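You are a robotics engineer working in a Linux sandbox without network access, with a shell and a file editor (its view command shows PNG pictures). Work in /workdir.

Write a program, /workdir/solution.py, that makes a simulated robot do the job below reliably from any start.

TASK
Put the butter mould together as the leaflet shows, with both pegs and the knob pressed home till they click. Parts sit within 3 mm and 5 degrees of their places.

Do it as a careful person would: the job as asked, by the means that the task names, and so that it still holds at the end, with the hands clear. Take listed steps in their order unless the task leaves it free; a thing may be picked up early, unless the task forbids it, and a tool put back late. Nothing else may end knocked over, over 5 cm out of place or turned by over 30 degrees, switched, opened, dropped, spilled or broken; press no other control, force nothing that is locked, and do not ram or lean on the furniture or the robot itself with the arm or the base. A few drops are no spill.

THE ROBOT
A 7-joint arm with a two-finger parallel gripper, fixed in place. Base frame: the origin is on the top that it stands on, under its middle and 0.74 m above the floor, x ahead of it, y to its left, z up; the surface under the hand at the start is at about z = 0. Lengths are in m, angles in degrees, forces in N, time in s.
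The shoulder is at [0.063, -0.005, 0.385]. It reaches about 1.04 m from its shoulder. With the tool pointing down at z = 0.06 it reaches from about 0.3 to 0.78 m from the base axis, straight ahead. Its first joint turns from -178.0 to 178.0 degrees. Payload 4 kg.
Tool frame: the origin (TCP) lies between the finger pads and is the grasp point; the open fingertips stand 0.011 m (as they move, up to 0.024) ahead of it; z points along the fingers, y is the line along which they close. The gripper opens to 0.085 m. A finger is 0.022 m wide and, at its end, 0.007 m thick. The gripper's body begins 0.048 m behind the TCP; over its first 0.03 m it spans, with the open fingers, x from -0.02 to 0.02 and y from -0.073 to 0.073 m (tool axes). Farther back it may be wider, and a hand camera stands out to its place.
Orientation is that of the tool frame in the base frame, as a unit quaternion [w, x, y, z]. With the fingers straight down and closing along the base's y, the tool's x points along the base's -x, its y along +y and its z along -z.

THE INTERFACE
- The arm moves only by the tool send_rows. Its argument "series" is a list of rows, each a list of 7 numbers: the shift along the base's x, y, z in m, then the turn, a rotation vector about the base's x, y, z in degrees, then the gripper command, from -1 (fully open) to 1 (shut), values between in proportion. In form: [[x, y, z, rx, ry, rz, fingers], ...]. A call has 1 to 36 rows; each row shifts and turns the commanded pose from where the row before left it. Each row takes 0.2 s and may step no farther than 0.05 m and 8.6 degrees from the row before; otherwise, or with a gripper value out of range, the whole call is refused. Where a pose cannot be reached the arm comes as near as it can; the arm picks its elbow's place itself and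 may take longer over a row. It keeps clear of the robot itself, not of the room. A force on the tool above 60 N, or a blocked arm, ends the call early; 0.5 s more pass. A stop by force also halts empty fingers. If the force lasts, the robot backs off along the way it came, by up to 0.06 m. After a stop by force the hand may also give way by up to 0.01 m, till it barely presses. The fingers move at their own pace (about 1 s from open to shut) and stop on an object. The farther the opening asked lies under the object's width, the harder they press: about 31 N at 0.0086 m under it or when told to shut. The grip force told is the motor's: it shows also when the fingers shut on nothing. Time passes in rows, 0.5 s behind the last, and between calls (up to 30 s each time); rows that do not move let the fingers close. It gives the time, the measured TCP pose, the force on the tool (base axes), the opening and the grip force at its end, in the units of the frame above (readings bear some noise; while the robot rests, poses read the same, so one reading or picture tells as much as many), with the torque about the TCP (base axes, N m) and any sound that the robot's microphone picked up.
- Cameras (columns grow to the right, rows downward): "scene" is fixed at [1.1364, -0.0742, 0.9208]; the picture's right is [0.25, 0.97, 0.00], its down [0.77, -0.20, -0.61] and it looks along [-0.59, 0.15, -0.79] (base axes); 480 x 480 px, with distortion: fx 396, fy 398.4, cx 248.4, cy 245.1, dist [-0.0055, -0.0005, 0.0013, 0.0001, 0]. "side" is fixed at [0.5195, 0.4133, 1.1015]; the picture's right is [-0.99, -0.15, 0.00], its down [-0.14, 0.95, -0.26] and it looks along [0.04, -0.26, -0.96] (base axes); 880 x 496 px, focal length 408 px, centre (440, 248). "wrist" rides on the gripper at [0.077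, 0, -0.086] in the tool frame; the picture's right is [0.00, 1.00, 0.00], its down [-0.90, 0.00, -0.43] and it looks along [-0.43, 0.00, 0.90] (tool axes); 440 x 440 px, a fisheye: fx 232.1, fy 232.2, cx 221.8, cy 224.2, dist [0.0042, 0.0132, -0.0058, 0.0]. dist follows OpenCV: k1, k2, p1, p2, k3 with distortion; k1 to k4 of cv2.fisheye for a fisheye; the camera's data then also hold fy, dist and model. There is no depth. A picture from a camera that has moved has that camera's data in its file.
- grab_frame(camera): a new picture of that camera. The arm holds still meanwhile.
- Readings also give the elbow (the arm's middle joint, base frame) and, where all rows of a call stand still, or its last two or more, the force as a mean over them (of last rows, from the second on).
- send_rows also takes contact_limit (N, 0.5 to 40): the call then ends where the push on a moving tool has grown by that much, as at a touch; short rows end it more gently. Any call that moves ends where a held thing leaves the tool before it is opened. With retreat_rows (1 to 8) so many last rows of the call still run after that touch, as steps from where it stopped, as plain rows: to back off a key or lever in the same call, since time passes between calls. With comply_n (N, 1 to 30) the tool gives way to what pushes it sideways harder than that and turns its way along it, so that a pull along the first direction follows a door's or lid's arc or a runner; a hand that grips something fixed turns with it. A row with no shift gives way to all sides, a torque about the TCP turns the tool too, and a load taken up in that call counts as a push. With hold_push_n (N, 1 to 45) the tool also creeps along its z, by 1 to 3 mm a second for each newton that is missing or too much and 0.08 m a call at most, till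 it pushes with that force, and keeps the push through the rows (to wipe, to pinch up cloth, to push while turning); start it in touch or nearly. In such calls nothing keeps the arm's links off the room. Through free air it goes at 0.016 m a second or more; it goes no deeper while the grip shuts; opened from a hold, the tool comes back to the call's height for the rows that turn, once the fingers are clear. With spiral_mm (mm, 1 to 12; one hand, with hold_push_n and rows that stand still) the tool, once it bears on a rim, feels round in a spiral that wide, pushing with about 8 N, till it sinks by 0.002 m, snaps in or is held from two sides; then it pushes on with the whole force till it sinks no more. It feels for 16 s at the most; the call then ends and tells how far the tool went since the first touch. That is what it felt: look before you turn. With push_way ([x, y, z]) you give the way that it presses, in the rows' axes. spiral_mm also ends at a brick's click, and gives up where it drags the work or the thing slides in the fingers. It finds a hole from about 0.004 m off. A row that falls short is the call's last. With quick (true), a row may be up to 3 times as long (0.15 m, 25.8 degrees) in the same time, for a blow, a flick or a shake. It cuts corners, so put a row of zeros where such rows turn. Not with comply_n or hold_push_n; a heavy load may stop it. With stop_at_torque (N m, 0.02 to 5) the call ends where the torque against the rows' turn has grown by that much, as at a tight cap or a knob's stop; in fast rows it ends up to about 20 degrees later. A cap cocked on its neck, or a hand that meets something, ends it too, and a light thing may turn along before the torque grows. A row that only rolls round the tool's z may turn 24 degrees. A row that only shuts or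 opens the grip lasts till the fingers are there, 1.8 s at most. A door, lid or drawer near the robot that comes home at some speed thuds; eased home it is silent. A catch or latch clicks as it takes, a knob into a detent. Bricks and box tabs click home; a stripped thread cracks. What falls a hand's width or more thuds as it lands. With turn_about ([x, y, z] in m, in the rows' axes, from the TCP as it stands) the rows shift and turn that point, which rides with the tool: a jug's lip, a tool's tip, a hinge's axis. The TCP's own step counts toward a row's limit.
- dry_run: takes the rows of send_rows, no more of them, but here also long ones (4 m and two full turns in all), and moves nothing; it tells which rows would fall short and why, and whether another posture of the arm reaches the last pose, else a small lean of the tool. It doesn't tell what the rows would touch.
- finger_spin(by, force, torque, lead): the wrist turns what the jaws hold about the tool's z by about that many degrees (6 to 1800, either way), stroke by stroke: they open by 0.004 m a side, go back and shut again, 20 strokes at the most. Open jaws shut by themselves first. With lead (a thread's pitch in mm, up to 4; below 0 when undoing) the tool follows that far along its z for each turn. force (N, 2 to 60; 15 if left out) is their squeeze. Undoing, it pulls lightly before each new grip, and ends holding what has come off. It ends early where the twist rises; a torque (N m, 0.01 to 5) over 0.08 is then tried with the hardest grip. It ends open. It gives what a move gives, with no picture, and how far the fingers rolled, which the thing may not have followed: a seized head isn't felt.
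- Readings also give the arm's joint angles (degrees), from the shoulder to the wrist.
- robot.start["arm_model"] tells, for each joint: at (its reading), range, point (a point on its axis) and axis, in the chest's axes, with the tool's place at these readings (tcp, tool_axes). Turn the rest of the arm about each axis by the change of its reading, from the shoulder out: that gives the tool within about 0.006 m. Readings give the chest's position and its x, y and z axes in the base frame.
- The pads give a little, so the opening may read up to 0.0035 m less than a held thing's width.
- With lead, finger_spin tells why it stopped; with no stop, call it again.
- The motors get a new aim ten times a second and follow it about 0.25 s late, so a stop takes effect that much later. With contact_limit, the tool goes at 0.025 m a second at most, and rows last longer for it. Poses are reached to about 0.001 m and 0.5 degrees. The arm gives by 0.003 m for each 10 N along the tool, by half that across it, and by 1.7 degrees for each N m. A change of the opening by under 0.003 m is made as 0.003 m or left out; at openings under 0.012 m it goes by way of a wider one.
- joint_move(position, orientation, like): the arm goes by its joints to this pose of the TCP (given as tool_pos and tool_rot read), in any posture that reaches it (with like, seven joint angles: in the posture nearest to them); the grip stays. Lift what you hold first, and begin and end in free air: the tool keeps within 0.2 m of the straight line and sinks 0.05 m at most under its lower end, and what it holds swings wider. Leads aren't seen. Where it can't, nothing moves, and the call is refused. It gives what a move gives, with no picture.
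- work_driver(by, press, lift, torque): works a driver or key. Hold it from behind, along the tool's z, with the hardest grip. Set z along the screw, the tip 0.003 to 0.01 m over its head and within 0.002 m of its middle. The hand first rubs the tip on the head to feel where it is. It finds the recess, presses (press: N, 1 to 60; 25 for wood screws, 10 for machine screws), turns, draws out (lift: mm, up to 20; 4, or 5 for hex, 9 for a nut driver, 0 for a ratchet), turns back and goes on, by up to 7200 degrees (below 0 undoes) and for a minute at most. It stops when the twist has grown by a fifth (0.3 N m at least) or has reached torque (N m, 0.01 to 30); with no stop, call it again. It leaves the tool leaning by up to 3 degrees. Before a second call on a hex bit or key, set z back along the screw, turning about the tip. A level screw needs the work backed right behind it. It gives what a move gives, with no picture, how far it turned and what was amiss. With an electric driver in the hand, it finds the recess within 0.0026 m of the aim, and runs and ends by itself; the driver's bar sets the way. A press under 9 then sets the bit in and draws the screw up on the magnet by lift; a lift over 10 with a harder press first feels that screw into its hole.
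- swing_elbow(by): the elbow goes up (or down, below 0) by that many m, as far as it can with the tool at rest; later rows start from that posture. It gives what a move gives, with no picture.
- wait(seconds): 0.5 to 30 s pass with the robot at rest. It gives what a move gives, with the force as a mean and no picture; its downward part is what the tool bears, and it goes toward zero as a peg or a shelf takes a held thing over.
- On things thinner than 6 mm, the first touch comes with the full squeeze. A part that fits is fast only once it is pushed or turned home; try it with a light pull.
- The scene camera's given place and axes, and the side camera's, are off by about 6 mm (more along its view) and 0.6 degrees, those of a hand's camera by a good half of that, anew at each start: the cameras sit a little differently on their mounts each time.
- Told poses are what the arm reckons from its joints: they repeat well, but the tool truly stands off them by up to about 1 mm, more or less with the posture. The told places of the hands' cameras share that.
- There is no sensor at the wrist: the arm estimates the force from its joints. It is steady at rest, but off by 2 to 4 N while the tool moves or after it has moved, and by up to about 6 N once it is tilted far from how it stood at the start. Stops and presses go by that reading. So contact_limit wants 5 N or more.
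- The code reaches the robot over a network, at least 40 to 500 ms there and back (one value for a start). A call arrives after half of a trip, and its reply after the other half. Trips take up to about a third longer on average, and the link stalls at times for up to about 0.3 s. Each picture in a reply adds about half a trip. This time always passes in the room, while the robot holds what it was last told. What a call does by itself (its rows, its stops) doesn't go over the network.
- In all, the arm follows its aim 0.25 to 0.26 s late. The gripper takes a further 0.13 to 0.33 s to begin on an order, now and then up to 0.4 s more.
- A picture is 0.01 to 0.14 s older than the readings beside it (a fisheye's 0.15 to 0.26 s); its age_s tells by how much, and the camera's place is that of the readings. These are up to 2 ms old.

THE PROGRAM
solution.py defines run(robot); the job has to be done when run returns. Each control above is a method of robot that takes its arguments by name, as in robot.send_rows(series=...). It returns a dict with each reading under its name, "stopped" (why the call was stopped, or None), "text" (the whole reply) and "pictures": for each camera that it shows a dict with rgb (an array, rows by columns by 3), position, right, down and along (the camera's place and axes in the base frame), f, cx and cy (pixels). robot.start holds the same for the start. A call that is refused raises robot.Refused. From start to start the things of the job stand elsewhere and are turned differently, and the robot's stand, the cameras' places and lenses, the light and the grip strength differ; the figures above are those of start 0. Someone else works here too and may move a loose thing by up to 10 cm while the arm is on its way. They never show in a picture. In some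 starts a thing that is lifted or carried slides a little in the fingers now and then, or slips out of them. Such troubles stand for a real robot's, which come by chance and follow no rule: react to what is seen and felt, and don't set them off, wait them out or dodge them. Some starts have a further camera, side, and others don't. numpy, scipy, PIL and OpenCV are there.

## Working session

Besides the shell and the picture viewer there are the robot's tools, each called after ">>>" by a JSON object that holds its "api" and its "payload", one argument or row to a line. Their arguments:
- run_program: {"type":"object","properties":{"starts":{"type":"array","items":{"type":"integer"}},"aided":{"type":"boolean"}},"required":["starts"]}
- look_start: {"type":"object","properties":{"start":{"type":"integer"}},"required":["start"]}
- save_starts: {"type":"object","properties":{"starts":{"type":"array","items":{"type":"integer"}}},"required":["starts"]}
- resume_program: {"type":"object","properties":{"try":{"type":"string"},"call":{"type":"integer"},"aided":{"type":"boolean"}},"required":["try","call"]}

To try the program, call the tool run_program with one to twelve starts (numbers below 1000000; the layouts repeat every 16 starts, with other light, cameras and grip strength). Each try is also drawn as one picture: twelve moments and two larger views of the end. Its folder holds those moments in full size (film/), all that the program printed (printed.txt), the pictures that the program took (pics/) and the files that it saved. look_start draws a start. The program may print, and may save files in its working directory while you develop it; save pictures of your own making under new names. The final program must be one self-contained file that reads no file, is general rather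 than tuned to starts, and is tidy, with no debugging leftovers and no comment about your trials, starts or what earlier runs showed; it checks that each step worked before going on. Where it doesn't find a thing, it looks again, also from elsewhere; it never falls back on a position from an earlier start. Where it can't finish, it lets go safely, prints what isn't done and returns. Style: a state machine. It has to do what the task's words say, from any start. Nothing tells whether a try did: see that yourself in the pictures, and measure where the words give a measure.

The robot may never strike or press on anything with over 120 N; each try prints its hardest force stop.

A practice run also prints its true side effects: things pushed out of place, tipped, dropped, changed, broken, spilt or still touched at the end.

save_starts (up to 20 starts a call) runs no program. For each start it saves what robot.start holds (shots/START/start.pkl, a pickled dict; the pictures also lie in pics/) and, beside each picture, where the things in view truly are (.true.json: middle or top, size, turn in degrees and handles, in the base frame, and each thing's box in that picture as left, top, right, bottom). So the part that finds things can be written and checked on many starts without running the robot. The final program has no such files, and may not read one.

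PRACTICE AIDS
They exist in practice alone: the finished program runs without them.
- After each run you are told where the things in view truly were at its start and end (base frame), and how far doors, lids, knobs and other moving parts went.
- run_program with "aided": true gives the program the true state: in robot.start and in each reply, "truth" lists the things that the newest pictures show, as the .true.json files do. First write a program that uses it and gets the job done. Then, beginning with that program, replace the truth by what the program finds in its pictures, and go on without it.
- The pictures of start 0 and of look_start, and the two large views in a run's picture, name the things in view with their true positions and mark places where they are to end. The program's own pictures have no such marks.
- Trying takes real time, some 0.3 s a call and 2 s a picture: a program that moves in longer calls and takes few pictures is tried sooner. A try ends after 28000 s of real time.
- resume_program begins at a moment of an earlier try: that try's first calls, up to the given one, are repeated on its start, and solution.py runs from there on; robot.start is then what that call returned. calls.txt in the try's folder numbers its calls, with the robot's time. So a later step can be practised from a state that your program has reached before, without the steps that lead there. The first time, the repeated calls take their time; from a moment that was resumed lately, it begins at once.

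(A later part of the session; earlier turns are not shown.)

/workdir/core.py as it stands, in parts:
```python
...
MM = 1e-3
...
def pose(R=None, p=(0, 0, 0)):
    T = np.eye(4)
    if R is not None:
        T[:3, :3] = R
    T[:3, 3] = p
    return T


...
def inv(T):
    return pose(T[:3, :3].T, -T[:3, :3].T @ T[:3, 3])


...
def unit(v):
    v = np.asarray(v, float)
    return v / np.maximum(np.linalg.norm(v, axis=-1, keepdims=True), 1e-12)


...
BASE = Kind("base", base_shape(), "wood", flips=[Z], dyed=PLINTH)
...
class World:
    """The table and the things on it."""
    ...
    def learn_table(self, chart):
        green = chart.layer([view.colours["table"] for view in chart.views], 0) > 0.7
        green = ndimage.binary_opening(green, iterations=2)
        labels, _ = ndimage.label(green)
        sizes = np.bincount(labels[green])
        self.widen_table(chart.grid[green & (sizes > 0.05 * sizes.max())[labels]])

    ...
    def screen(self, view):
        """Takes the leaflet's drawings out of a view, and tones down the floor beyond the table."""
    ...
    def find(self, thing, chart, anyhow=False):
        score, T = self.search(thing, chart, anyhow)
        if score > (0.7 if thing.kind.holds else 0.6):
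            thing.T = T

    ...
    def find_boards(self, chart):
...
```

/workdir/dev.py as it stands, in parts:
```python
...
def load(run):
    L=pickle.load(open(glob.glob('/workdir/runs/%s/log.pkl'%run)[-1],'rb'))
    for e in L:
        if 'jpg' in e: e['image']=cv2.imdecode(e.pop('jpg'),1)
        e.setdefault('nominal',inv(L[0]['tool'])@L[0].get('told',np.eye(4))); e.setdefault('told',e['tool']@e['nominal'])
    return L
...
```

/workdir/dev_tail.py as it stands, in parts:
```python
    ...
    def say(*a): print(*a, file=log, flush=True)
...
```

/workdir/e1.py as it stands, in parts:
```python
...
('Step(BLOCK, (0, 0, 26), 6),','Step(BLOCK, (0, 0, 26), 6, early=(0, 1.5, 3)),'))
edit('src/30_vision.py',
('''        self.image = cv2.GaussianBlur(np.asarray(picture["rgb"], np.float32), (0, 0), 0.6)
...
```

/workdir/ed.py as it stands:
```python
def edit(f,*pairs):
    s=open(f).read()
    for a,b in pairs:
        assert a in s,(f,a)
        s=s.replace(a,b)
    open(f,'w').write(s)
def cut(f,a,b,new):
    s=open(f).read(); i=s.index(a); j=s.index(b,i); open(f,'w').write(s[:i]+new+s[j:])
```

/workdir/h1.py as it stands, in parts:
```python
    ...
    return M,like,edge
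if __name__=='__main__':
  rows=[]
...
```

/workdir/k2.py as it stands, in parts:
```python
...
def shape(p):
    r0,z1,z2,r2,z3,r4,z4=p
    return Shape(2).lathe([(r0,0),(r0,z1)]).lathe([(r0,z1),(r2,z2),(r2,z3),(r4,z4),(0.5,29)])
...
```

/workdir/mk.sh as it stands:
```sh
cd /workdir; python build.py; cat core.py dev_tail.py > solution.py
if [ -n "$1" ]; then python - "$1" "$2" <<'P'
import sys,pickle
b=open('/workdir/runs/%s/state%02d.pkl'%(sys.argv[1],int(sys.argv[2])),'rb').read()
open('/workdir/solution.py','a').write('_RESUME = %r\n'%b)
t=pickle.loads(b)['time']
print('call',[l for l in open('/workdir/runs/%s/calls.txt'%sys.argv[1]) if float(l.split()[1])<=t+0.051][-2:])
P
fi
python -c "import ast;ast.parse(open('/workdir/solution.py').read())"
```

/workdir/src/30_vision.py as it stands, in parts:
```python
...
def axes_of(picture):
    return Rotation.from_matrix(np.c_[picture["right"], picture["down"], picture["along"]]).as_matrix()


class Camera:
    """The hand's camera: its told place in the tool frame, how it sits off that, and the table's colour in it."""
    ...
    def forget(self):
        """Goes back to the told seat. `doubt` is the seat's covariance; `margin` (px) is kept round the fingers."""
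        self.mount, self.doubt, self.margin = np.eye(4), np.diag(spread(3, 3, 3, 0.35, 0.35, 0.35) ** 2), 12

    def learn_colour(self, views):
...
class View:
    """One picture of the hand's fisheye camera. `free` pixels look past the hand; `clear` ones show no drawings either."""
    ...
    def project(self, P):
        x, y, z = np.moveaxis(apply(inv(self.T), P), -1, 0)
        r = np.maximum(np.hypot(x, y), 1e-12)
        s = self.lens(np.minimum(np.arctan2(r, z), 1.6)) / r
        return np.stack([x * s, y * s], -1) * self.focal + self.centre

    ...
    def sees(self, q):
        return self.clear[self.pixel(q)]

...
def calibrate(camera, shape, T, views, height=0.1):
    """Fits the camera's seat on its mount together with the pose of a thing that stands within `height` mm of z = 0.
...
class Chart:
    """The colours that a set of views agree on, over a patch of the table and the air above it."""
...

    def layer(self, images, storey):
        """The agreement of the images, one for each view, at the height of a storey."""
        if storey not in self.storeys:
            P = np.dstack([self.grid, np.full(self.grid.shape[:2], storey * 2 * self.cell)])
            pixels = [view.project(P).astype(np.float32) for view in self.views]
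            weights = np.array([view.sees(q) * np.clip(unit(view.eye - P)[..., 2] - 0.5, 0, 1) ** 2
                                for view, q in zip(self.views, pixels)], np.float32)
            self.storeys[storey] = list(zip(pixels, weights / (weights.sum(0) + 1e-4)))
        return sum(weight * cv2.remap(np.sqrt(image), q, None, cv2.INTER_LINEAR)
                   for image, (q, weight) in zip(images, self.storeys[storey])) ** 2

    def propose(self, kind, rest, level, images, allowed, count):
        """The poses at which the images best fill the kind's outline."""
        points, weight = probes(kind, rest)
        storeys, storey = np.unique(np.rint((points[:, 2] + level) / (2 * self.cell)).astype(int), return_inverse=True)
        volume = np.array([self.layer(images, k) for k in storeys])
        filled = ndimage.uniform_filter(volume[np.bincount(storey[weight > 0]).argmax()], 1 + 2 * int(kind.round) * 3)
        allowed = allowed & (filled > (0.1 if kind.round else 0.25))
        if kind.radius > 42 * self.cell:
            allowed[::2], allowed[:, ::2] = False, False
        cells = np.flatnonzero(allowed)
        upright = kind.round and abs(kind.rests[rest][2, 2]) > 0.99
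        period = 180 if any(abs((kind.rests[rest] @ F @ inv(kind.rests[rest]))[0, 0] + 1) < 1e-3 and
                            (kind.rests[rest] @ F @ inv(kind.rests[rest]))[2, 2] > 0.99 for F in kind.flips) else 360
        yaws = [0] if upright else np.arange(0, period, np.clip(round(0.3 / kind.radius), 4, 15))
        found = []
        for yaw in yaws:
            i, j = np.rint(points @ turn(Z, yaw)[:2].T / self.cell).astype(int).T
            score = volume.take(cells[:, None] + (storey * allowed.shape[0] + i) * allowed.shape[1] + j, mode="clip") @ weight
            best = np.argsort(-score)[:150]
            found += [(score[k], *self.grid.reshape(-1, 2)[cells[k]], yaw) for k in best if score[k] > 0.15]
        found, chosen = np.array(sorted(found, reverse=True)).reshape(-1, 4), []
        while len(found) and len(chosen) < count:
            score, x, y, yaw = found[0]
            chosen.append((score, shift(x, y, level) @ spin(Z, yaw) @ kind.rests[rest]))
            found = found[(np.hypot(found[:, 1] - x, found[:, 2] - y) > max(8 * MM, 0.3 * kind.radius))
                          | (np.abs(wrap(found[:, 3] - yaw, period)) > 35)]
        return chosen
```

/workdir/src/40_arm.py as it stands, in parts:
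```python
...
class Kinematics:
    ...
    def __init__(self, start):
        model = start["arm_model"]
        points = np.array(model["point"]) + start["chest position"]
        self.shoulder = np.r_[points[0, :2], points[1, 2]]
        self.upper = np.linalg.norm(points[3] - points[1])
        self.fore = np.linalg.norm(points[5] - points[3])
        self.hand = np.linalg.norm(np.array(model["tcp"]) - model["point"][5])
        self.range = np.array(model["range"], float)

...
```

```bash
cd /workdir; cat src/40_arm.py; cat > m1.py <<'E'
from dev import *
import sys,json,time,resource,tracemalloc
def rss(): return resource.getrusage(0).ru_maxrss/1024
def pics(run):
    out=[]
    for f in sorted(glob.glob('runs/%s/pics/*_wrist.json'%run)):
        d=json.load(open(f)); d['rgb']=cv2.imread(f[:-4]+'png')[...,::-1].copy(); out.append(d)
        if len(out)==8: break
    return out
def survey(run,say=print):
    P=pics(run); cam=Camera.__new__(Camera); cam.nominal=load('023_start57')[0]['nominal'] if not NOM else NOM[0]; cam.forget()
    views=[View(p,cam,(pose(axes_of(p),p['position'])@inv(cam.nominal))[:3,3],0.085) for p in P[1:]]
    world=World(); t0=time.process_time(); say('start',rss())
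    cam.learn_colour(views)
    chart = Chart(views, world.LOW, world.HIGH, 6 * MM)
    world.learn_table(chart)
    world.find(world.leaflet, chart); say('leaflet',rss(),time.process_time()-t0)
    views = [world.screen(view) for view in views]
    world.find(world.mould, world.chart(views)); say('mould',rss(),time.process_time()-t0)
    world.mould.T = calibrate(cam, BASE.shape, world.mould.T, views)
    chart = world.chart(views)
    world.find_boards(chart); say('boards',rss(),time.process_time()-t0)
    for part in world.loose:
        world.find(part, chart); say(part.kind.name,None if part.T is None else (part.middle*1e3).round(1),round(rss()),round(time.process_time()-t0))
    say(chart.grid.shape,len(chart.storeys))
    return world
import os
if not os.path.exists('v/nom.pkl'): pickle.dump(load('023_start57')[0]['nominal'],open('v/nom.pkl','wb'))
NOM=[pickle.load(open('v/nom.pkl','rb'))]
if __name__=='__main__': survey(sys.argv[1])
E
python -c "import m1"; python m1.py 023_start53 > v/m53.txt & python m1.py 023_start63 > v/m63.txt; wait; cat v/m53.txt v/m63.txt
```

```text
# ---------------------------------------------------------------- the arm

def tool_pose(p, yaw, pitch=0.0):
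    """Fingers down, the camera looking toward heading `yaw`; `pitch` swings the fingers that way."""
    return pose(turn(Z, yaw) @ turn(Y, 180 - pitch), p)


class Kinematics:
    """Shoulder-elbow-wrist model of the arm, good enough to choose postures."""

    def __init__(self, start):
        model = start["arm_model"]
        points = np.array(model["point"]) + start["chest position"]
        self.shoulder = np.r_[points[0, :2], points[1, 2]]
        self.upper = np.linalg.norm(points[3] - points[1])
        self.fore = np.linalg.norm(points[5] - points[3])
        self.hand = np.linalg.norm(np.array(model["tcp"]) - model["point"][5])
        self.range = np.array(model["range"], float)

    def forward(self, q):
        upper = turn(Z, q[0]) @ turn(Y, q[1]) @ turn(Z, -q[2])
        fore = upper @ turn(Y, q[3])
        hand = fore @ turn(Z, -q[4]) @ turn(Y, q[5]) @ turn(Z, 180 - q[6])
        return pose(hand, self.shoulder + self.upper * upper[:, 2] + self.fore * fore[:, 2] + self.hand * hand[:, 2])

    def solve(self, T):
        """Joint angles with the elbow upright and the forearm twisted least; None where the pose is out of reach."""
        line = T[:3, 3] - self.hand * T[:3, 2] - self.shoulder
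        span = np.linalg.norm(line)
        bend = (span ** 2 - self.upper ** 2 - self.fore ** 2) / (2 * self.upper * self.fore)
        if abs(bend) >= 1:
            return None
        lift = np.arccos((self.upper ** 2 + span ** 2 - self.fore ** 2) / (2 * self.upper * span))
        q1, q2, q4 = heading(line), np.degrees(np.arccos(line[2] / span) - lift), np.degrees(np.arccos(bend))
        R = (turn(Z, q1) @ turn(Y, q2 + q4)).T @ T[:3, :3]
        q5, q6, q7 = -heading(R[:, 2]), np.degrees(np.arccos(np.clip(R[2, 2], -1, 1))), -heading((R[2, 0], -R[2, 1]))
        if abs(q5) > 90:
            q5, q6, q7 = wrap(q5 + 180), -q6, wrap(q7 + 180)
        return np.array([q1, q2, 0, q4, q5, q6, q7])

    def strain(self, T):
        """How near the joints come to their limits at this tool pose; inf where it is not to be reached."""
        q = self.solve(T)
        if q is None:
            return np.inf
        room = np.minimum(q - self.range[:, 0], self.range[:, 1] - q)
        slack = np.r_[room - (70, 5, 10, 3, 25, 8, 15), q[3] - 22, 160 - abs(q[6] + q[4] * np.cos(np.radians(q[5])))]
        easy = np.array([15, 15, 15, 6, 40, 15, 25, 25, 25])
        sideways = (q[4] * min(1.0, abs(q[5]) / 12) / 65) ** 4
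        return (np.clip(1 - slack / easy, 0, 1) ** 2).sum() + sideways if slack.min() > 0 else np.inf

    def outward(self, radius, azimuth, height):
        """The pose with the fingers down and the last joint at mid-range."""
        return tool_pose(np.r_[self.shoulder[:2] + radius * turn(Z, azimuth)[:2, 0], height], azimuth + 180)


class Arm:
    """Moves the robot and keeps track of the pose that it aims at."""

    def __init__(self, robot):
        self.robot = robot
        self.kinematics = Kinematics(robot.start)
        self.reading, self.datum = robot.start, 0.0
        self.aim = self.measured
        self.grip = -1.0
        self.clicked = False

    @property
    def measured(self):
        w, x, y, z = self.reading["tool_rot"]
        return pose(Rotation.from_quat([x, y, z, w]).as_matrix(), self.reading["tool_pos"] - self.datum * Z)

    @property
    def width(self):
        return self.reading["gripper_width"]

    @property
    def force(self):
        return np.array(self.reading["contact_force"], float)

    @property
    def joints(self):
        return np.array(self.reading["joint angles"], float)

    def set_datum(self, height):
        """Counts heights from this one on."""
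        self.datum, self.aim = self.datum + height, moved(self.aim, -height * Z)

    def arrived(self, T):
        distance, degrees = apart(T, self.measured)
        return not self.reading["stopped"] and distance < 3 * MM and degrees < 2.5

    def send(self, series, **options):
        self.reading = self.robot.send_rows(series=[[*map(float, row), self.grip] for row in series], **options)
        self.clicked |= any(sound in self.reading["text"] for sound in ("snap", "click"))

    def follow(self, poses, pace, **options):
        """Runs through the poses, `pace` m to a row at most, and comes to rest; tells whether the last was reached."""
        way = []
        for A, B in zip([self.aim] + poses, poses + poses[-1:]):
            distance, degrees = apart(A, B)
            n = int(max(distance / pace, degrees / 5)) + 1
            way += [between(A, B, k / n) for k in range(1, n + 1)]
        for first in range(0, len(way), 36):
            series = []
            for T in way[first:first + 36]:
                series.append(np.r_[T[:3, 3] - self.aim[:3, 3], np.degrees(rotvec(T[:3, :3] @ self.aim[:3, :3].T))])
                self.aim = T
            self.send(series, **options)
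            if not self.arrived(self.aim):
                self.aim = self.measured
                return False
        self.aim = between(self.aim, self.measured, 0.5)
        return True

    def line(self, T, pace=0.02, **options):
        return self.follow([T], pace, **options)

    def rise(self, by, pace=0.01, **options):
        return self.line(moved(self.aim, by * Z), pace, **options)

    def push_down(self, force, slide=(0, 0, 0), **options):
        self.send([np.r_[slide, 0, 0, 0] / 4] * 4, hold_push_n=force, push_way=[0, 0, -1], **options)
        self.aim = self.measured

    def swing(self, T, like):
        """Goes to T by the joints, into the posture nearest to the one given."""
        x, y, z, w = map(float, Rotation.from_matrix(T[:3, :3]).as_quat())
        try:
            self.reading = self.robot.joint_move(position=(T[:3, 3] + self.datum * Z).tolist(), orientation=[w, x, y, z],
                                                 like=like.tolist())
        except self.robot.Refused:
            postures = np.linspace(self.joints, like, 8)[1:-1]
            return self.follow([self.kinematics.forward(q) for q in postures] + [T], 0.025)
        there = self.arrived(T)
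        self.aim = between(T, self.measured, 0.5 if there else 1.0)
        return there

    def jaws(self, opening):
        self.grip = float(np.clip(1 - 2 * opening / SPAN, -1, 1))
        self.send([np.zeros(6)])
start 117.7890625
leaflet 249.04296875 1.2475541639999999
mould 312.87890625 2.459415704
boards 312.87890625 6.80120647
yoke [315.4 224.7  21.4] 314 10
long side [ 751.3 -119.6   39. ] 450 14
long side [ 713.6 -157.8   38.8] 477 17
short end [789.8 -81.   35.1] 477 18
short end [827.  -42.9  36.7] 477 20
plunger [334.5 331.   52.7] 524 23
carved block [422.  243.8  17.8] 550 26
knob [299.4 445.3  13.8] 550 30
collar [524.3 347.2   6. ] 550 33
peg [450.5 416.7   9.3] 550 36
peg [501.6 284.1  31.1] 550 39
(411, 507, 2) 17
start 117.90234375
leaflet 249.3203125 1.1164482969999998
mould 309.17578125 2.425045268
boards 309.17578125 6.283767673
yoke [180.5 222.8  20.6] 309 9
long side [ 634.3 -123.5   39.3] 469 13
long side [ 599.8 -164.8   39.9] 472 15
short end [703.3 -40.3  36.2] 472 17
short end [668.8 -81.7  36.1] 473 18
plunger [156.6 467.6  44.4] 544 22
carved block [287.8 238.   17.3] 547 23
knob [239.8 479.3  17.7] 577 29
collar [337.1 355.3  14.1] 577 32
peg [258.3 331.5  16.4] 577 35
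peg [218.7 291.3  17.4] 577 38
(443, 503, 2) 17
```

```bash
cd /workdir; cp -r src src_old5; python - <<'E'
from ed import *
cut('src/30_vision.py','''    def layer(self, images, storey):''','''    def propose(self, kind, rest, level, images, allowed, count):''','''    def storey(self, number):
        """For each view: the patch of the chart that it sees at this height, the pixels that show it, and their weights."""
        if number not in self.storeys:
            P = np.dstack([self.grid, np.full(self.grid.shape[:2], number * 2 * self.cell)])
            pixels = [view.project(P).astype(np.float32) for view in self.views]
            weights = np.array([view.sees(q) * np.clip(unit(view.eye - P)[..., 2] - 0.5, 0, 1) ** 2
                                for view, q in zip(self.views, pixels)], np.float32)
            self.storeys[number] = []
            for q, weight in zip(pixels, weights / (weights.sum(0) + 1e-4)):
                patch, = ndimage.find_objects((weight > 0).astype(np.uint8)) or [np.s_[:1, :1]]
                self.storeys[number].append((patch, cv2.convertMaps(q[patch], None, cv2.CV_16SC2),
                                             np.rint(255 * weight[patch]).astype(np.uint8)))
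        return self.storeys[number]

    def layer(self, images, number):
        """The agreement of the images, one for each view, at the height of a storey."""
        total = np.zeros(self.grid.shape[:2], np.float32)
        for image, (patch, pixels, weight) in zip(images, self.storey(number)):
            total[patch] += weight * cv2.remap(np.sqrt(image), *pixels, cv2.INTER_LINEAR)
        return (total / 255) ** 2

''')
edit('src/30_vision.py',('''            score = volume.take(cells[:, None] + (storey * allowed.shape[0] + i) * allowed.shape[1] + j, mode="clip") @ weight
''','''            offsets = (storey * allowed.shape[0] + i) * allowed.shape[1] + j
            score = np.concatenate([volume.take(some[:, None] + offsets, mode="clip") @ weight
                                    for some in np.array_split(cells, 1 + len(cells) // 1000)])
'''))
E
grep -n "def propose" src/30_vision.py; sh mk.sh; python m1.py 023_start53 > v/m53b.txt & python m1.py 023_start63 > v/m63b.txt; wait; cat v/m53b.txt v/m63b.txt
```

```text
374:    def propose(self, kind, rest, level, images, allowed, count):
start 118.21484375
leaflet 189.375 0.912164129
mould 253.1484375 2.047055893
boards 264.71875 5.640555121
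yoke [315.4 224.7  21.4] 270 7
long side [ 751.3 -119.6   39. ] 283 9
long side [ 713.6 -157.8   38.8] 336 10
short end [789.8 -81.   35.1] 336 11
short end [827.  -42.9  36.7] 336 12
plunger [334.5 331.   52.7] 336 14
carved block [422.  243.8  17.8] 352 15
knob [299.4 445.3  13.8] 352 17
collar [524.3 347.2   6. ] 352 18
peg [450.5 416.7   9.3] 352 19
peg [501.6 284.1  31.1] 352 20
(411, 507, 2) 17
start 117.81640625
leaflet 189.24609375 1.0332367749999998
mould 231.171875 2.15627941
boards 244.484375 5.617210214
yoke [180.5 222.8  20.6] 252 7
long side [ 634.3 -123.5   39.3] 287 9
long side [ 599.8 -164.8   39.9] 318 10
short end [703.3 -40.3  36.2] 318 11
short end [668.8 -81.7  36.1] 318 12
plunger [156.6 467.6  44.4] 318 14
carved block [287.8 238.   17.3] 331 15
knob [239.8 479.3  17.7] 331 17
collar [337.1 355.5  13.3] 331 18
peg [258.3 331.5  16.4] 331 19
peg [218.7 291.3  17.4] 331 20
(443, 503, 2) 17
```

```bash
cd /workdir; for s in 52 54 55 56 57 58 59 60; do echo $s $(tail -1 runs/023_start$s/printed.txt | cut -c1-300); done; grep -n "collar" -A3 runs/023_start54/log.txt | cut -c1-190 | head -90
```

```text
52 | | | | | | | | inspect | lay_down locate | inspect | | t1097
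54 | | | | | recover inspect lay_down locate lay_down locate align | | | lay_down locate | lay_down locate | inspect search locate | locate locate | t1334
55 | recover inspect | | | | | | | lay_down locate recover inspect inspect | lay_down locate recover inspect | | | t1238
56 | | | | | | | align | lay_down locate | | | align insert | t950
57 | | | | | | | | lay_down locate | | | | t1001
58 | | | | | | | | lay_down locate | inspect inspect | inspect | | t1074
59 | | | | | | | | | | | | t900
60 | | | | | | | | lay_down locate | lay_down locate | | | t1122
208:    track collar 0.81 [281. 223.  12.] by [-125. -155.    1.] TRUE-est [125.1 154.8  -1.5] tilt 16/23.4 yaw -23.0/166.9
209-plan_grip yoke t669.1 pic 89
210-    plan 4.3 direct True w50 open 60 tilt 0 tcp [25.  0. 20.]
211-approach yoke t669.1 pic 89
--
331:locate collar t1077.9 pic 124
332:    track collar 0.00 [281. 223.  12.] by [0. 0. 0.] TRUE-est [125.1 154.8  -1.5] tilt 16/23.4 yaw -23.0/166.9
333:inspect collar t1085.9 pic 126
334-    recog 0.00 spot [281. 223.  20.] 6 views None [(array([406., 378.,  10.]), 16)]
335-    cpu 9.9
336:search collar t1103.7 pic 132
337:locate collar t1145.5 pic 139
338:    track collar 1.58 [406. 378.  11.] by [ 0. -0.  0.] TRUE-est [ 0.1  0.4 -0.7] tilt 16/14.8 yaw -23.0/47.6
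339:assess collar t1159.1 pic 141
340:plan_grip collar t1159.1 pic 141
341-    plan 3.0 direct True w32 open 42 tilt 0 tcp [ 1.  0. 23.]
342-    cpu 10.1
343:approach collar t1159.1 pic 141
344:grasp collar t1174.7 pic 142
345-    send 1 {} t1184 z27.2 off [-0.1 -0.2 -0. ] F [-0.9 -1.4  1.2] w31.6  
346:lift collar t1184.2 pic 142
347-    part  [-0.3  0.  -0.1 -0.  -0.  -0. ] TRUE-est [ 0.4 -0.2 -0.7] tilt 16/14.7 yaw -23.0/-132.5
348:carry collar t1188.7 pic 144
349-    stance 1.7 tilt 15 early 8
350:align collar t1196.4 pic 144
351-    held TRUE-est [ 0.6 -0.4 -0.3] tilt 1/0.3 yaw -22.0/-131.5
352:insert collar t1202.2 pic 147
353-    lowered [0. 0.] to 8.0: 7.7
354-    at [-0.4 -0.4  7.7 -0.3  0.1 -0.2]
355:release collar t1207.8 pic 147
356:check collar t1213.4 pic 147
357-    in_place True 0.5 mm 0.3 deg TRUE-est [-0.4 -0.1 -0.1] tilt 0/0.0 yaw -25.0/138.3
358-    in_place True 0.5 mm 0.3 deg TRUE-est [-0.4 -0.1 -0.1] tilt 0/0.0 yaw -25.0/138.3
359:end_step collar t1213.4 pic 148
360:begin_step collar t1213.4 pic 148
361:choose collar t1213.4 pic 148
362-locate knob t1213.4 pic 148
363-    track knob 1.51 [215. 378.  14.] by [ 0.  0. -0.] TRUE-est [0.  0.3 0.5] tilt 0/0.0 yaw -173.0/0.0
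364-assess knob t1222.4 pic 150
```

```bash
cd /workdir; for s in 52 58; do echo == $s; grep -n "^inspect" -B14 -A6 runs/023_start$s/log.txt | cut -c1-190 ; done; echo; grep -n "knob" -A4 runs/023_start56/log.txt | cut -c1-170 | tail -60
```

```text
== 52
188-    part  [-0.  0. -0. -0.  0.  0.] TRUE-est [ 0.4  0.1 -0.5] tilt 1/0.3 yaw 135.0/0.1
189-carry peg t616.4 pic 81
190-    stance 1.1 tilt 0 early 8
191-align peg t623.6 pic 81
192-    hole [ 0.29 -0.45]
193-    hole [ 0.19 -0.55]
194-    held TRUE-est [ 0.3  0.3 -0.1] tilt 1/0.3 yaw 136.0/0.7
195-insert peg t633.0 pic 84
196-    lowered [ 0.19 -0.55] to 19.8: 19.5
197-    send 9 {'contact_limit': 8} t642 z135.9 off [ 0.2 -0.2  2.8] F [0.5 0.  2.6] w18.0 STOP row 9: touch 
198-    lowered [0. 0.] to 8.0: 10.8
199-    at [ 0.3 -0.2 10.8 -0.  -0.1  0.2]
200-release peg t641.6 pic 84
201-check peg t648.5 pic 84
202:inspect peg t648.5 pic 85
203-    recog 1.30 spot [400.  54.  80.] 6 views (array([401.,  54., 107.]), 'on mould', array([-96.,  -0., 107.]), 'up', array([-0.02, -0.01,  1.  ])) TRUE-est [ 0.1 -0.7 -0.3] tilt 1/1.3 y
204-    cpu 11.3
205-assess peg t668.6 pic 91
206-    in_place True 0.3 mm 1.3 deg TRUE-est [ 0.3 -0.9 10.7] tilt 1/0.0 yaw 137.0/45.5
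207-    in_place True 0.3 mm 1.3 deg TRUE-est [ 0.3 -0.9 10.7] tilt 1/0.0 yaw 137.0/45.5
208-press peg t668.6 pic 91
--
269-approach collar t907.7 pic 107
270-grasp collar t920.2 pic 108
271-    send 1 {} t931 z25.2 off [0.1 0.2 0.3] F [0.8 0.6 1.6] w31.7  
272-lift collar t931.3 pic 108
273-    part  [ 0.1  0.   0.   0.  -0.  -0. ] TRUE-est [ 0.3  0.  -1. ] tilt 0/179.9 yaw 128.0/17.8
274-carry collar t937.2 pic 110
275-    stance 0.6 tilt 0 early 4
276-align collar t944.4 pic 110
277-    held TRUE-est [-0.2 -0.8  0.2] tilt 0/179.9 yaw 125.0/15.7
278-insert collar t952.6 pic 113
279-    lowered [0. 0.] to 4.0: 5.2
280-    at [ 0.3 -0.3 -5.2  0.  -0.1 -0.2]
281-release collar t959.2 pic 113
282-check collar t965.9 pic 113
283:inspect collar t965.9 pic 114
284-    recog 1.11 spot [468. 122.  80.] 6 views (array([468., 123., 108.]), 'on mould', array([  1.,   0., 108.]), 'up', array([-0.05, -0.  ,  1.  ])) TRUE-est [-0.3 -0.1  0.1] tilt 0/2.9 y
285-    cpu 14.6
286-assess collar t989.1 pic 120
287-    in_place True 0.8 mm 2.9 deg TRUE-est [-0.   0.6 -0.1] tilt 0/0.0 yaw 122.0/45.5
288-    in_place True 0.8 mm 2.9 deg TRUE-est [-0.   0.6 -0.1] tilt 0/0.0 yaw 122.0/45.5
289-end_step collar t989.1 pic 120
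== 58
220-check peg t706.9 pic 89
221-    in_place True 0.8 mm 0.1 deg TRUE-est [-0.1  0.2 14.5] tilt 2/0.0 yaw 97.0/129.3
222-    in_place True 0.8 mm 0.1 deg TRUE-est [-0.1  0.2 14.5] tilt 2/0.0 yaw 97.0/129.3
223-press peg t706.9 pic 90
224-    send 1 {} t717 z192.2 off [ 0.3 -0.1  0. ] F [-1.6  0.1  0. ] w0.0  
225-    send 36 {'contact_limit': 20} t723 z151.5 off [ 1.6  0.4 39. ] F [-1.8 -0.1 -0.5] w0.0 STOP row 18: touch 
226-    send 4 {'hold_push_n': 30} t724 z143.2 off [ 0.1 -0.9 -8.3] F [-8.  -0.9 22.7] w0.0  heard: snap
227-    send 5 {} t726 z159.5 off [ -1.4   0.3 -13. ] F [-1.7 -0.8 -1.4] w0.0  
228-check peg t730.4 pic 90
229-end_step peg t730.4 pic 90
230-begin_step peg t730.4 pic 90
231-choose peg t730.4 pic 90
232-locate peg t730.4 pic 90
233-    track peg 0.85 [579. 298.  22.] by [13. -8. 13.] TRUE-est [ -4.2  12.6 -13.2] tilt 90/180.0 yaw 21.0/-70.3
234:inspect peg t740.2 pic 92
235-    recog 1.01 spot [579. 298.  20.] 6 views (array([574., 311.,   9.]), 'on mould', array([ 179., -213.,    9.]), 'up', array([-1.,  0., -0.])) TRUE-est [ 0.5 -0.4 -0.3] tilt 90/90.1 ya
236-    cpu 11.6
237-assess peg t759.8 pic 98
238-plan_grip peg t759.8 pic 98
239-    plan 12.9 direct True w18 open 28 tilt 45 tcp [19.  0. 44.]
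240-approach peg t759.8 pic 98
--
244-    part  [ 0.3 -0.   0.1  0.   0.1 -0. ] TRUE-est [-0.2 -0.1 -0.4] tilt 90/90.0 yaw 21.0/-96.9
245-carry peg t801.6 pic 101
246-    swing True [39. 48.  0. 83. 30. 85. 32.] [59.5 52.5 37.2 84.   7.7 77.5 53.1] None w17.7
247-    stance 5.5 tilt 45 early 14
248-align peg t812.0 pic 101
249-    hole [ 0.12 -0.03]
250-    hole [ 0.1  -0.03]
251-    held TRUE-est [ 0.4 -0.9 -0.6] tilt 1/0.2 yaw -80.0/84.6
252-insert peg t820.3 pic 104
253-    lowered [ 0.1  -0.03] to 19.8: 20.3
254-    lowered [0. 0.] to 14.0: 14.9
255-    at [-0.1  0.2 15.   0.1  0.1 -0. ]
256-release peg t827.3 pic 104
257-check peg t834.1 pic 104
258:inspect peg t834.1 pic 105
259-    recog 1.13 spot [461. 112.  80.] 6 views (array([461., 112., 111.]), 'on mould', array([ 96.,   0., 111.]), 'up', array([ 0.01, -0.01,  1.  ])) TRUE-est [ 0.6  0.  -0.2] tilt 0/0.8 y
260-    cpu 12.7
261-assess peg t858.3 pic 111
262-    in_place True 0.3 mm 0.8 deg TRUE-est [ 0.6 -0.3 14.7] tilt 0/0.0 yaw -80.0/129.3
263-    in_place True 0.3 mm 0.8 deg TRUE-est [ 0.6 -0.3 14.7] tilt 0/0.0 yaw -80.0/129.3
264-press peg t858.3 pic 111
--
277-approach collar t896.0 pic 113
278-grasp collar t908.3 pic 114
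279-    send 1 {} t919 z33.4 off [0.  0.2 0.3] F [-1.4 -0.2  1. ] w31.3  
280-lift collar t918.6 pic 114
281-    part  [-0.  0.  0. -0. -0.  0.] TRUE-est [ 0.3  0.1 -0.8] tilt 0/179.7 yaw 47.0/4.6
282-carry collar t924.2 pic 116
283-    stance 0.6 tilt 0 early 4
284-align collar t931.2 pic 116
285-    held TRUE-est [-0.1 -0.2  0.5] tilt 0/180.0 yaw 52.0/9.3
286-insert collar t937.9 pic 119
287-    lowered [0. 0.] to 4.0: 2.4
288-    at [ 0.4 -0.4 -2.4 -0.   0.   0. ]
289-release collar t944.2 pic 119
290-check collar t950.3 pic 119
291:inspect collar t950.3 pic 120
292-    recog 1.00 spot [523.  38.  80.] 6 views (array([523.,  39., 108.]), 'on mould', array([ -0.,  -1., 108.]), 'up', array([-0.03, -0.01,  1.  ])) TRUE-est [-0.1 -0.7 -0.4] tilt 0/1.7 y
293-    cpu 19.1
294-assess collar t967.8 pic 126
295-    in_place True 1.0 mm 1.7 deg TRUE-est [ 0.8 -0.2 -0.2] tilt 0/0.0 yaw 55.0/129.3
296-    in_place True 1.0 mm 1.7 deg TRUE-est [ 0.8 -0.2 -0.2] tilt 0/0.0 yaw 55.0/129.3
297-end_step collar t967.8 pic 126

292:locate knob t824.9 pic 109
293:    track knob 1.56 [339. 415.  23.] by [ 2. -1.  1.] TRUE-est [ 0.7  0.1 -0.4] tilt 0/8.8 yaw 124.0/115.9
294:assess knob t833.2 pic 111
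295:plan_grip knob t833.2 pic 111
296-    plan 0.3 direct True w35 open 45 tilt 1 tcp [ 2.  0. 30.]
297:approach knob t833.2 pic 111
298:grasp knob t843.2 pic 112
299-    send 1 {} t853 z38.9 off [-0.2  0.1 -0.1] F [ 0.2 -0.2  0.3] w35.6  
300:lift knob t853.1 pic 112
301-    part  [0.2 0.  0.1 0.  0.  0. ] TRUE-est [ 0.9 -0.1 -0.7] tilt 1/8.8 yaw 124.0/-64.1
302:carry knob t858.4 pic 114
303-    stance 0.1 tilt 7 early 0
304:align knob t866.4 pic 114
305-    held TRUE-est [ 0.1 -0.2 -0.1] tilt 8/0.3 yaw 126.0/-62.3
306:insert knob t873.5 pic 117
307-    send 11 {'contact_limit': 8} t877 z164.5 off [ 0.7  0.4 12.4] F [-0.9 -1.2  0.7] w35.6 STOP row 6: touch 
308-    lowered [0. 0.] to 0.0: 12.4
309-    send 11 {'contact_limit': 8} t881 z164.5 off [-0.   0.3 12.4] F [0.  0.4 1.1] w35.6 STOP row 6: touch 
310-    lowered [1.3 0. ] to 0.0: 12.4
--
322:align knob t906.6 pic 117
323-    part  [ 1.3 -0.   0.6 -0.   0.1 -0. ] TRUE-est [ 1.  -0.8 -0.1] tilt 9/0.4 yaw 126.0/-62.0
324-    held TRUE-est [ 1.2 -1.3  0.4] tilt 8/0.2 yaw 126.0/-62.1
325:insert knob t913.1 pic 120
326-    send 11 {'contact_limit': 8} t916 z164.5 off [ 0.1  0.1 12. ] F [-0.6 -0.8  0.5] w35.6 STOP row 7: touch 
327-    lowered [0. 0.] to 0.0: 12.0
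328-    send 10 {'contact_limit': 8} t922 z156.7 off [-0.5 -0.2  4.2] F [-0.3 -0.6  1.9] w35.6 STOP row 10: touch 
329-    lowered [2.5 0. ] to 0.0: 4.2
--
331:release knob t922.0 pic 120
332:check knob t927.9 pic 120
333-    in_place True 0.8 mm 0.0 deg TRUE-est [ 0.8 -0.2  1.5] tilt 0/0.0 yaw 135.0/132.9
334-    in_place True 0.8 mm 0.0 deg TRUE-est [ 0.8 -0.2  1.5] tilt 0/0.0 yaw 135.0/132.9
335:press knob t927.9 pic 121
336-    send 1 {} t933 z225.0 off [ 0.1 -0.1 -0.3] F [1.  0.7 0.7] w0.0  
337-    send 36 {'contact_limit': 20} t941 z174.9 off [ 0.6  0.5 29.7] F [-0.4  0.4  3.6] w0.0 STOP row 24: touch heard: snap
338:check knob t946.7 pic 121
339:end_step knob t946.7 pic 121
340:begin_step knob t946.7 pic 121
341:finish knob t946.7 pic 121
```

```bash
cd /workdir; grep -h -B1 "^assess \(peg\|knob\|collar\|plunger\)" runs/02[0-3]*/log.txt | grep "track" | awk '{print}' | sed 's/  */ /g' | grep -o "track [a-z]* [0-9.]*\|tilt [0-9]*/[0-9.]*" | paste - - | awk '{split($5,a,"/"); t=a[1]; e=a[2]; if (e>90 && t<60) e=180-e; d=t-e; if (d<0) d=-d; if (d>2) print $0}'; grep -c "" /dev/null; cat src/20_parts.py
```

```text
track peg 1.33	tilt 90/87.9
track peg 1.14	tilt 90/87.7
track knob 1.60	tilt 0/7.1
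track peg 1.20	tilt 90/85.2
track plunger 1.32	tilt 8/4.4
track plunger 1.51	tilt 8/5.8
track knob 1.67	tilt 0/7.1
track peg 1.35	tilt 90/93.7
track knob 1.56	tilt 0/7.9
track knob 1.56	tilt 0/8.8
0
# ---------------------------------------------------------------- the things of the job

class Kind:
    """What is known of a sort of thing: shape, colour, how it can lie and where the jaws can take it.

    `rests` are the directions of its own frame that may point up, the usual ones first; it may be laid down on the
    first `steady` of them. `holds` are (closing axis, width, point between the pads, awkwardness). `flips` are the
    axes of half turns about its middle that leave it as it was; a `round` thing is the same at any turn about its z.
    `dyed` is the body that shows the colour, where that is not the whole shape.
    """

    def __init__(self, name, shape, colour, rests=(Z,), steady=1, holds=(), flips=(), round=False, dyed=None):
        self.name, self.shape, self.colour, self.holds, self.round = name, shape, colour, holds, round
        self.steady, self.dyed = steady, (dyed or shape).pieces
        self.corners = np.concatenate([piece.corners for piece in shape.pieces])
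        self.middle = (self.corners.min(0) + self.corners.max(0)) / 2
        self.half = self.corners.max(0) - self.middle
        self.radius = np.linalg.norm(self.corners - self.middle, axis=1).max()
        self.skin = shape.skin(5 * MM if self.radius > 0.03 else 3 * MM)
        self.flesh = shape.flesh(self.corners.min(0), self.corners.max(0))
        self.flips = [np.eye(4)] + [shift(*self.middle) @ spin(axis, 180) @ shift(*-self.middle) for axis in flips]
        turns = range(0, 360, 15) if round else [0]
        self.symmetries = np.array([flip @ spin(Z, degrees) for flip in self.flips for degrees in turns])
        self.rests = []
        for up in rests:
            T = pose(aligning(unit(up), Z))
            self.rests.append(moved(T, -np.r_[apply(T, self.middle)[:2], apply(T, self.corners)[:, 2].min()]))

    def apart(self, A, B):
        """The distance and the angle between two poses, leaving out what makes no difference to the thing."""
        return (np.linalg.norm(apply(A, self.middle) - apply(B, self.middle)),
                min(angle(A[:3, 2], (B @ flip)[:3, 2]) if self.round else apart(A, B @ flip)[1] for flip in self.flips))


class Thing:
    """One thing in the room; T is its pose, or None while it is not found."""

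    def __init__(self, kind, T=None):
        self.kind, self.T = kind, T

    @property
    def middle(self):
        return apply(self.T, self.kind.middle)

    def distance(self, P):
        return self.kind.shape.distance(apply(inv(self.T), P))


def holds(axis, width, awkwardness, x=0, y=0, z=0):
    """Holds of one sort at every combination of these places (mm)."""
    return [(axis, width, point, awkwardness) for point in itertools.product(*map(np.atleast_1d, (x, y, z)))]


def base_shape():
    shape = Shape().box(-119.7, 119.7, -74.9, 74.9, 0, 19, foot=False).box(-109.75, 109.75, -54.8, 54.8, 19, 32)
    shape.rectangle(-30.6, 30.6, -14.3, 14.3, 32)
    for k in (-1, 1):
        shape.rectangle(-75.3, 75.3, k * 25.6, k * 38.3, 32)
        shape.box(k * 96 - 10.8, k * 96 + 10.8, -10.8, 10.8, 32, 90).circle(3.9, 90, (k * 96, 0))
    return shape


def wall_shape(length, height, notch, root, notches_up):
    inner, outer = notch
    level = (lambda z: z) if notches_up else (lambda z: height - z)
    half = [(length, 0), (length, height), (outer, height), (outer, root), (inner, root), (inner, height)]
    outline = [(x, level(z)) for x, z in half] + [(-x, level(z)) for x, z in half[::-1]]
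    shape = Shape()
    for y in (-5.9, 5.9):
        shape.loop([(x, y, z) for x, z in outline])
    for x, z in outline:
        shape.line((x, -5.9, z), (x, 5.9, z))
    shape.solid(-length, length, -5.9, 5.9, level(0), level(root)).solid(-inner, inner, -5.9, 5.9, 0, height)
    return shape.solid(outer, length, -5.9, 5.9, 0, height).solid(-length, -outer, -5.9, 5.9, 0, height)


def block_shape():
    shape = Shape().box(-49.4, 49.4, -25.4, 25.4, 8, 20).solid(-30, 30, -14, 14, 0, 8)
    shape.inlay = Shape().solid(-49.4, 49.4, -25.4, 25.4, 8, 20)
    for k in (-1, 1):
        shape.inlay.line((-43, k * 21.25, 20), (43, k * 21.25, 20)).line((k * 45.4, -19, 20), (k * 45.4, 19, 20))
    return shape


def board_shape():
    shape = Shape().box(-120, 120, -120, 120, 0, 8, foot=False).add(PEG_HOLDER, np.eye(4))
    return shape.solid(-65, -55, 54, 118, 8, 16).solid(55, 65, 54, 118, 8, 16)


def rack_shape():
    shape = Shape().box(-90, 90, -110, 110, 0, 8, foot=False)
    for slot, side in itertools.product((-81, -27, 27, 81), (-9.5, 9.5)):
        shape.solid(-21, 21, slot + side - 2, slot + side + 2, 8, 18)
    return shape


def leaflet_shape():
    shape = Shape(10).loop([(-210, -96, 0), (210, -96, 0), (210, 39, 265), (-210, 39, 265)])
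    shape.pieces.append(Piece([(x, y, z) for x in (-210, 210) for y, z in ((-96, 0), (39, 265), (96, 0))]))
    return shape


PEG_HOLDER = Shape().box(-110, -20, -100, -70, 8, 26, foot=False).circle(4.5, 26, (-90, -85)).circle(4.5, 26, (-40, -85))
PLINTH = Shape().solid(-110, 110, -55, 55, 19, 32)
BASE = Kind("base", base_shape(), "wood", flips=[Z], dyed=PLINTH)
RACK = Kind("slotted board", rack_shape(), "slate", flips=[Z], dyed=Shape().solid(-90, 90, -110, 110, 0, 8))
BOARD = Kind("butter board", board_shape(), "slate", dyed=Shape().solid(-120, 120, -120, 120, 0, 8))
STAND = Kind("robot's stand", Shape().solid(-100, 121, -140, 209, 60, 98).solid(-100, 140, -90, 90, 0, 60)
             .solid(-85, -15, 115, 185, 0, 900), "slate")
LEAFLET = Kind("leaflet", leaflet_shape(), "white")
BLOCK = Kind("carved block", block_shape(), "carved", rests=[Z, -Z, X, Y], steady=3, flips=[Z],
             holds=holds(Y, 51, 0, z=14) + holds(Y, 51, 1, x=(-25, 25), z=14) + holds(Y, 51, 2, x=(-28, 28), z=(8.5, 18))
             + holds(Z, 20, 3, x=(-22, 22), y=(-8, 8), z=10))
LONG_SIDE = Kind("long side", wall_shape(74.6, 64, (49.4, 62.6), 34.5, True), "beech", rests=[Z, Y, X, -Z], steady=3,
                 flips=[Z], holds=holds(Y, 12, 0, z=50) + holds(Y, 12, 1, z=14) + holds(Y, 12, 2, x=(-35, 35), z=50)
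                 + holds(Y, 12, 2, x=(-55, 55), z=20) + holds(Z, 64, 1, x=(-35, 0, 35), z=32)
                 + holds(Z, 64, 2, x=(-36, 36), y=(-5.5, 5.5), z=32))
SHORT_END = Kind("short end", wall_shape(51.5, 58, (25.3, 38.8), 28, False), "beech", rests=[Z, Y, X, -Z], steady=3,
                 flips=[Z], holds=holds(Y, 12, 0, z=46) + holds(Y, 12, 1, z=14) + holds(Y, 12, 2, x=(-36, -14, 14, 36), z=44)
                 + holds(Y, 12, 3, x=(-20, 20), z=16) + holds(Z, 58, 1, x=(-14, 0, 14), z=29)
                 + holds(Z, 58, 2, x=(-14, 14), y=(-5.5, 5.5), z=29))
PLUNGER = Kind("plunger", Shape().box(-49.4, 49.4, -25.4, 25.4, 0, 10).lathe([(8, 10), (8, 75), (7, 76)])
               .lathe([(5, 76), (5, 86), (4, 87)]), "beech", rests=[Z, (0, 1, -0.27), (1, 0, -0.58)], steady=3, flips=[Z],
               holds=holds(X, 16, 0, z=62) + holds(Y, 16, 0, z=62) + holds(X, 16, 2, y=(-3, 0, 3), z=48)
               + holds(Y, 16, 2, z=48) + holds(Y, 51, 4, x=(-30, 30), z=5))
YOKE = Kind("yoke", Shape().box(-109.8, 109.8, -24.9, 24.9, 0, 12).circle(8.1, 12).circle(8.1, 0)
            .circle(4, 12, (96, 0)).circle(4, 12, (-96, 0)).circle(4, 0, (96, 0)).circle(4, 0, (-96, 0)), "beech",
            rests=[Z, Y], flips=[X, Y, Z],
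            holds=holds(Y, 50, 0, z=6) + holds(Y, 50, 2, x=(-25, 25), z=6) + holds(Y, 50, 6, x=(-50, 50), z=6)
            + holds(Z, 12, 2, x=22, y=(0, 12), z=6))
PEG = Kind("peg", Shape(1.5).lathe([(2.6, 0), (4, 2.5), (4, 27.8)]).lathe([(9, 27.8), (9, 40.2), (6, 44.4)]).circle(6, 44.4),
           "walnut", rests=[X, Z, -Z], round=True, holds=holds(Y, 18, 0, z=34) + holds(Y, 8, 3, z=14) + holds(Z, 45, 2, z=22.2))
COLLAR = Kind("collar", Shape(2).tube(8.5, [(15.2, 0), (15.9, 0.7), (15.9, 11.3), (15.2, 12)]), "brass",
              rests=[Z, (0.42, 0, 1), X], flips=[X], round=True, dyed=Shape().lathe([(15.9, 0), (15.9, 12)]),
              holds=holds(Y, 32, 0, z=6) + holds(Z, 12, 2, z=6))
KNOB = Kind("knob", Shape(2).lathe([(12.8, 0), (12.8, 12)]).lathe([(10.7, 1), (17.7, 14.3), (17.7, 23.6), (9.5, 28.6), (1, 29)]),
            "walnut", rests=[Z, X, -Z, (1, 0, 0.34)], steady=2, round=True,
            holds=holds(Y, 35.4, 0, z=18) + holds(Z, 29, 3, z=14.5))


class Step:
    """A step of the leaflet: a part, its place on the base (mm, degrees) and how far it slides down to it (mm).

    It may be let go any of `early` mm short of its place. A part that `clicks` is then pressed home.
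    """

    def __init__(self, kind, place, depth, yaw=0, early=(0,), clicks=False):
        self.kind, self.depth, self.early, self.clicks = kind, depth * MM, np.array(early) * MM, clicks
        self.T = frame_at(np.array(place) * MM) @ spin(Z, yaw)


STEPS = [Step(BLOCK, (0, 0, 26), 6, early=(0, 1.5, 3)),
         Step(LONG_SIDE, (0, -32, 26), 18), Step(LONG_SIDE, (0, 32, 26), 18),
         Step(SHORT_END, (-56, 0, 32), 58, yaw=90), Step(SHORT_END, (56, 0, 32), 58, yaw=90),
         Step(PLUNGER, (0, 0, 46), 44),
         Step(YOKE, (0, 0, 90), 43, early=(0, 5)),
         Step(PEG, (-96, 0, 74.2), 27.8, early=(0, 4, 8, 11, 14), clicks=True),
         Step(PEG, (96, 0, 74.2), 27.8, early=(0, 4, 8, 11, 14), clicks=True),
         Step(COLLAR, (0, 0, 102), 31, early=(0, 4, 8, 13)),
         Step(KNOB, (0, 0, 122), 11, clicks=True)]


# ---------------------------------------------------------------- the hand

SPAN = 0.0853


def fingertip(opening):
    """How far the fingertips stand ahead of the TCP."""
    return np.sqrt(0.0575 ** 2 - (0.037 - (SPAN - opening) / 2) ** 2) - 0.033


@functools.lru_cache(maxsize=None)
def hand(opening_mm):
    """The gripper in the tool frame: its shape, points all over it, its camera and wrist, and each point's berth."""
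    u, t = opening_mm / 2, fingertip(opening_mm * MM) / MM
    outlines = [(11, [(u, t), (u + 7, t), (u + 7, t - 38), (u, t - 38)]),
                (14, [(u + 6, t - 12), (u + 13, t - 14), (u + 31, t - 45), (u + 31, t - 57), (u + 2, t - 51)]),
                (20, [(u + 1, t - 40), (u + 14, t - 40), (6, -80), (20, -84)]),
                (14, [(u + 17, t - 51), (u + 32, t - 51), (u / 4 + 60, -u / 2 - 72), (30, -92), (24, -75)])]
    shape = Shape()
    for half, outline in outlines:
        for side in (-1, 1):
            shape.pieces.append(Piece([(x, side * y, z) for x in (-half, half) for y, z in outline]))
    shape.pieces.append(Piece([(x * a, y * b, z) for a, b, z in ((22, 40, -60), (38, 43, -95), (40, 43, -150))
                               for x in (-1, 1) for y in (-1, 1)]))
    sight = copy.deepcopy(shape)
    shape.lathe([(50, -330), (50, -150)]).solid(30, 115, -24, 24, -130, -72).solid(30, 88, -48, 48, -185, -135)
    skin = [piece.skin(spacing * MM) for piece, spacing in zip(shape.pieces, [3.5] * 2 + [7] * 2 + [14] * 5 + [22] * 3)]
    berth = np.repeat([0] * 2 + [1] * 2 + [3] * 4 + [6] + [10] * 3, [len(points) for points in skin]) * MM
    return sight, np.concatenate(skin), berth
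```

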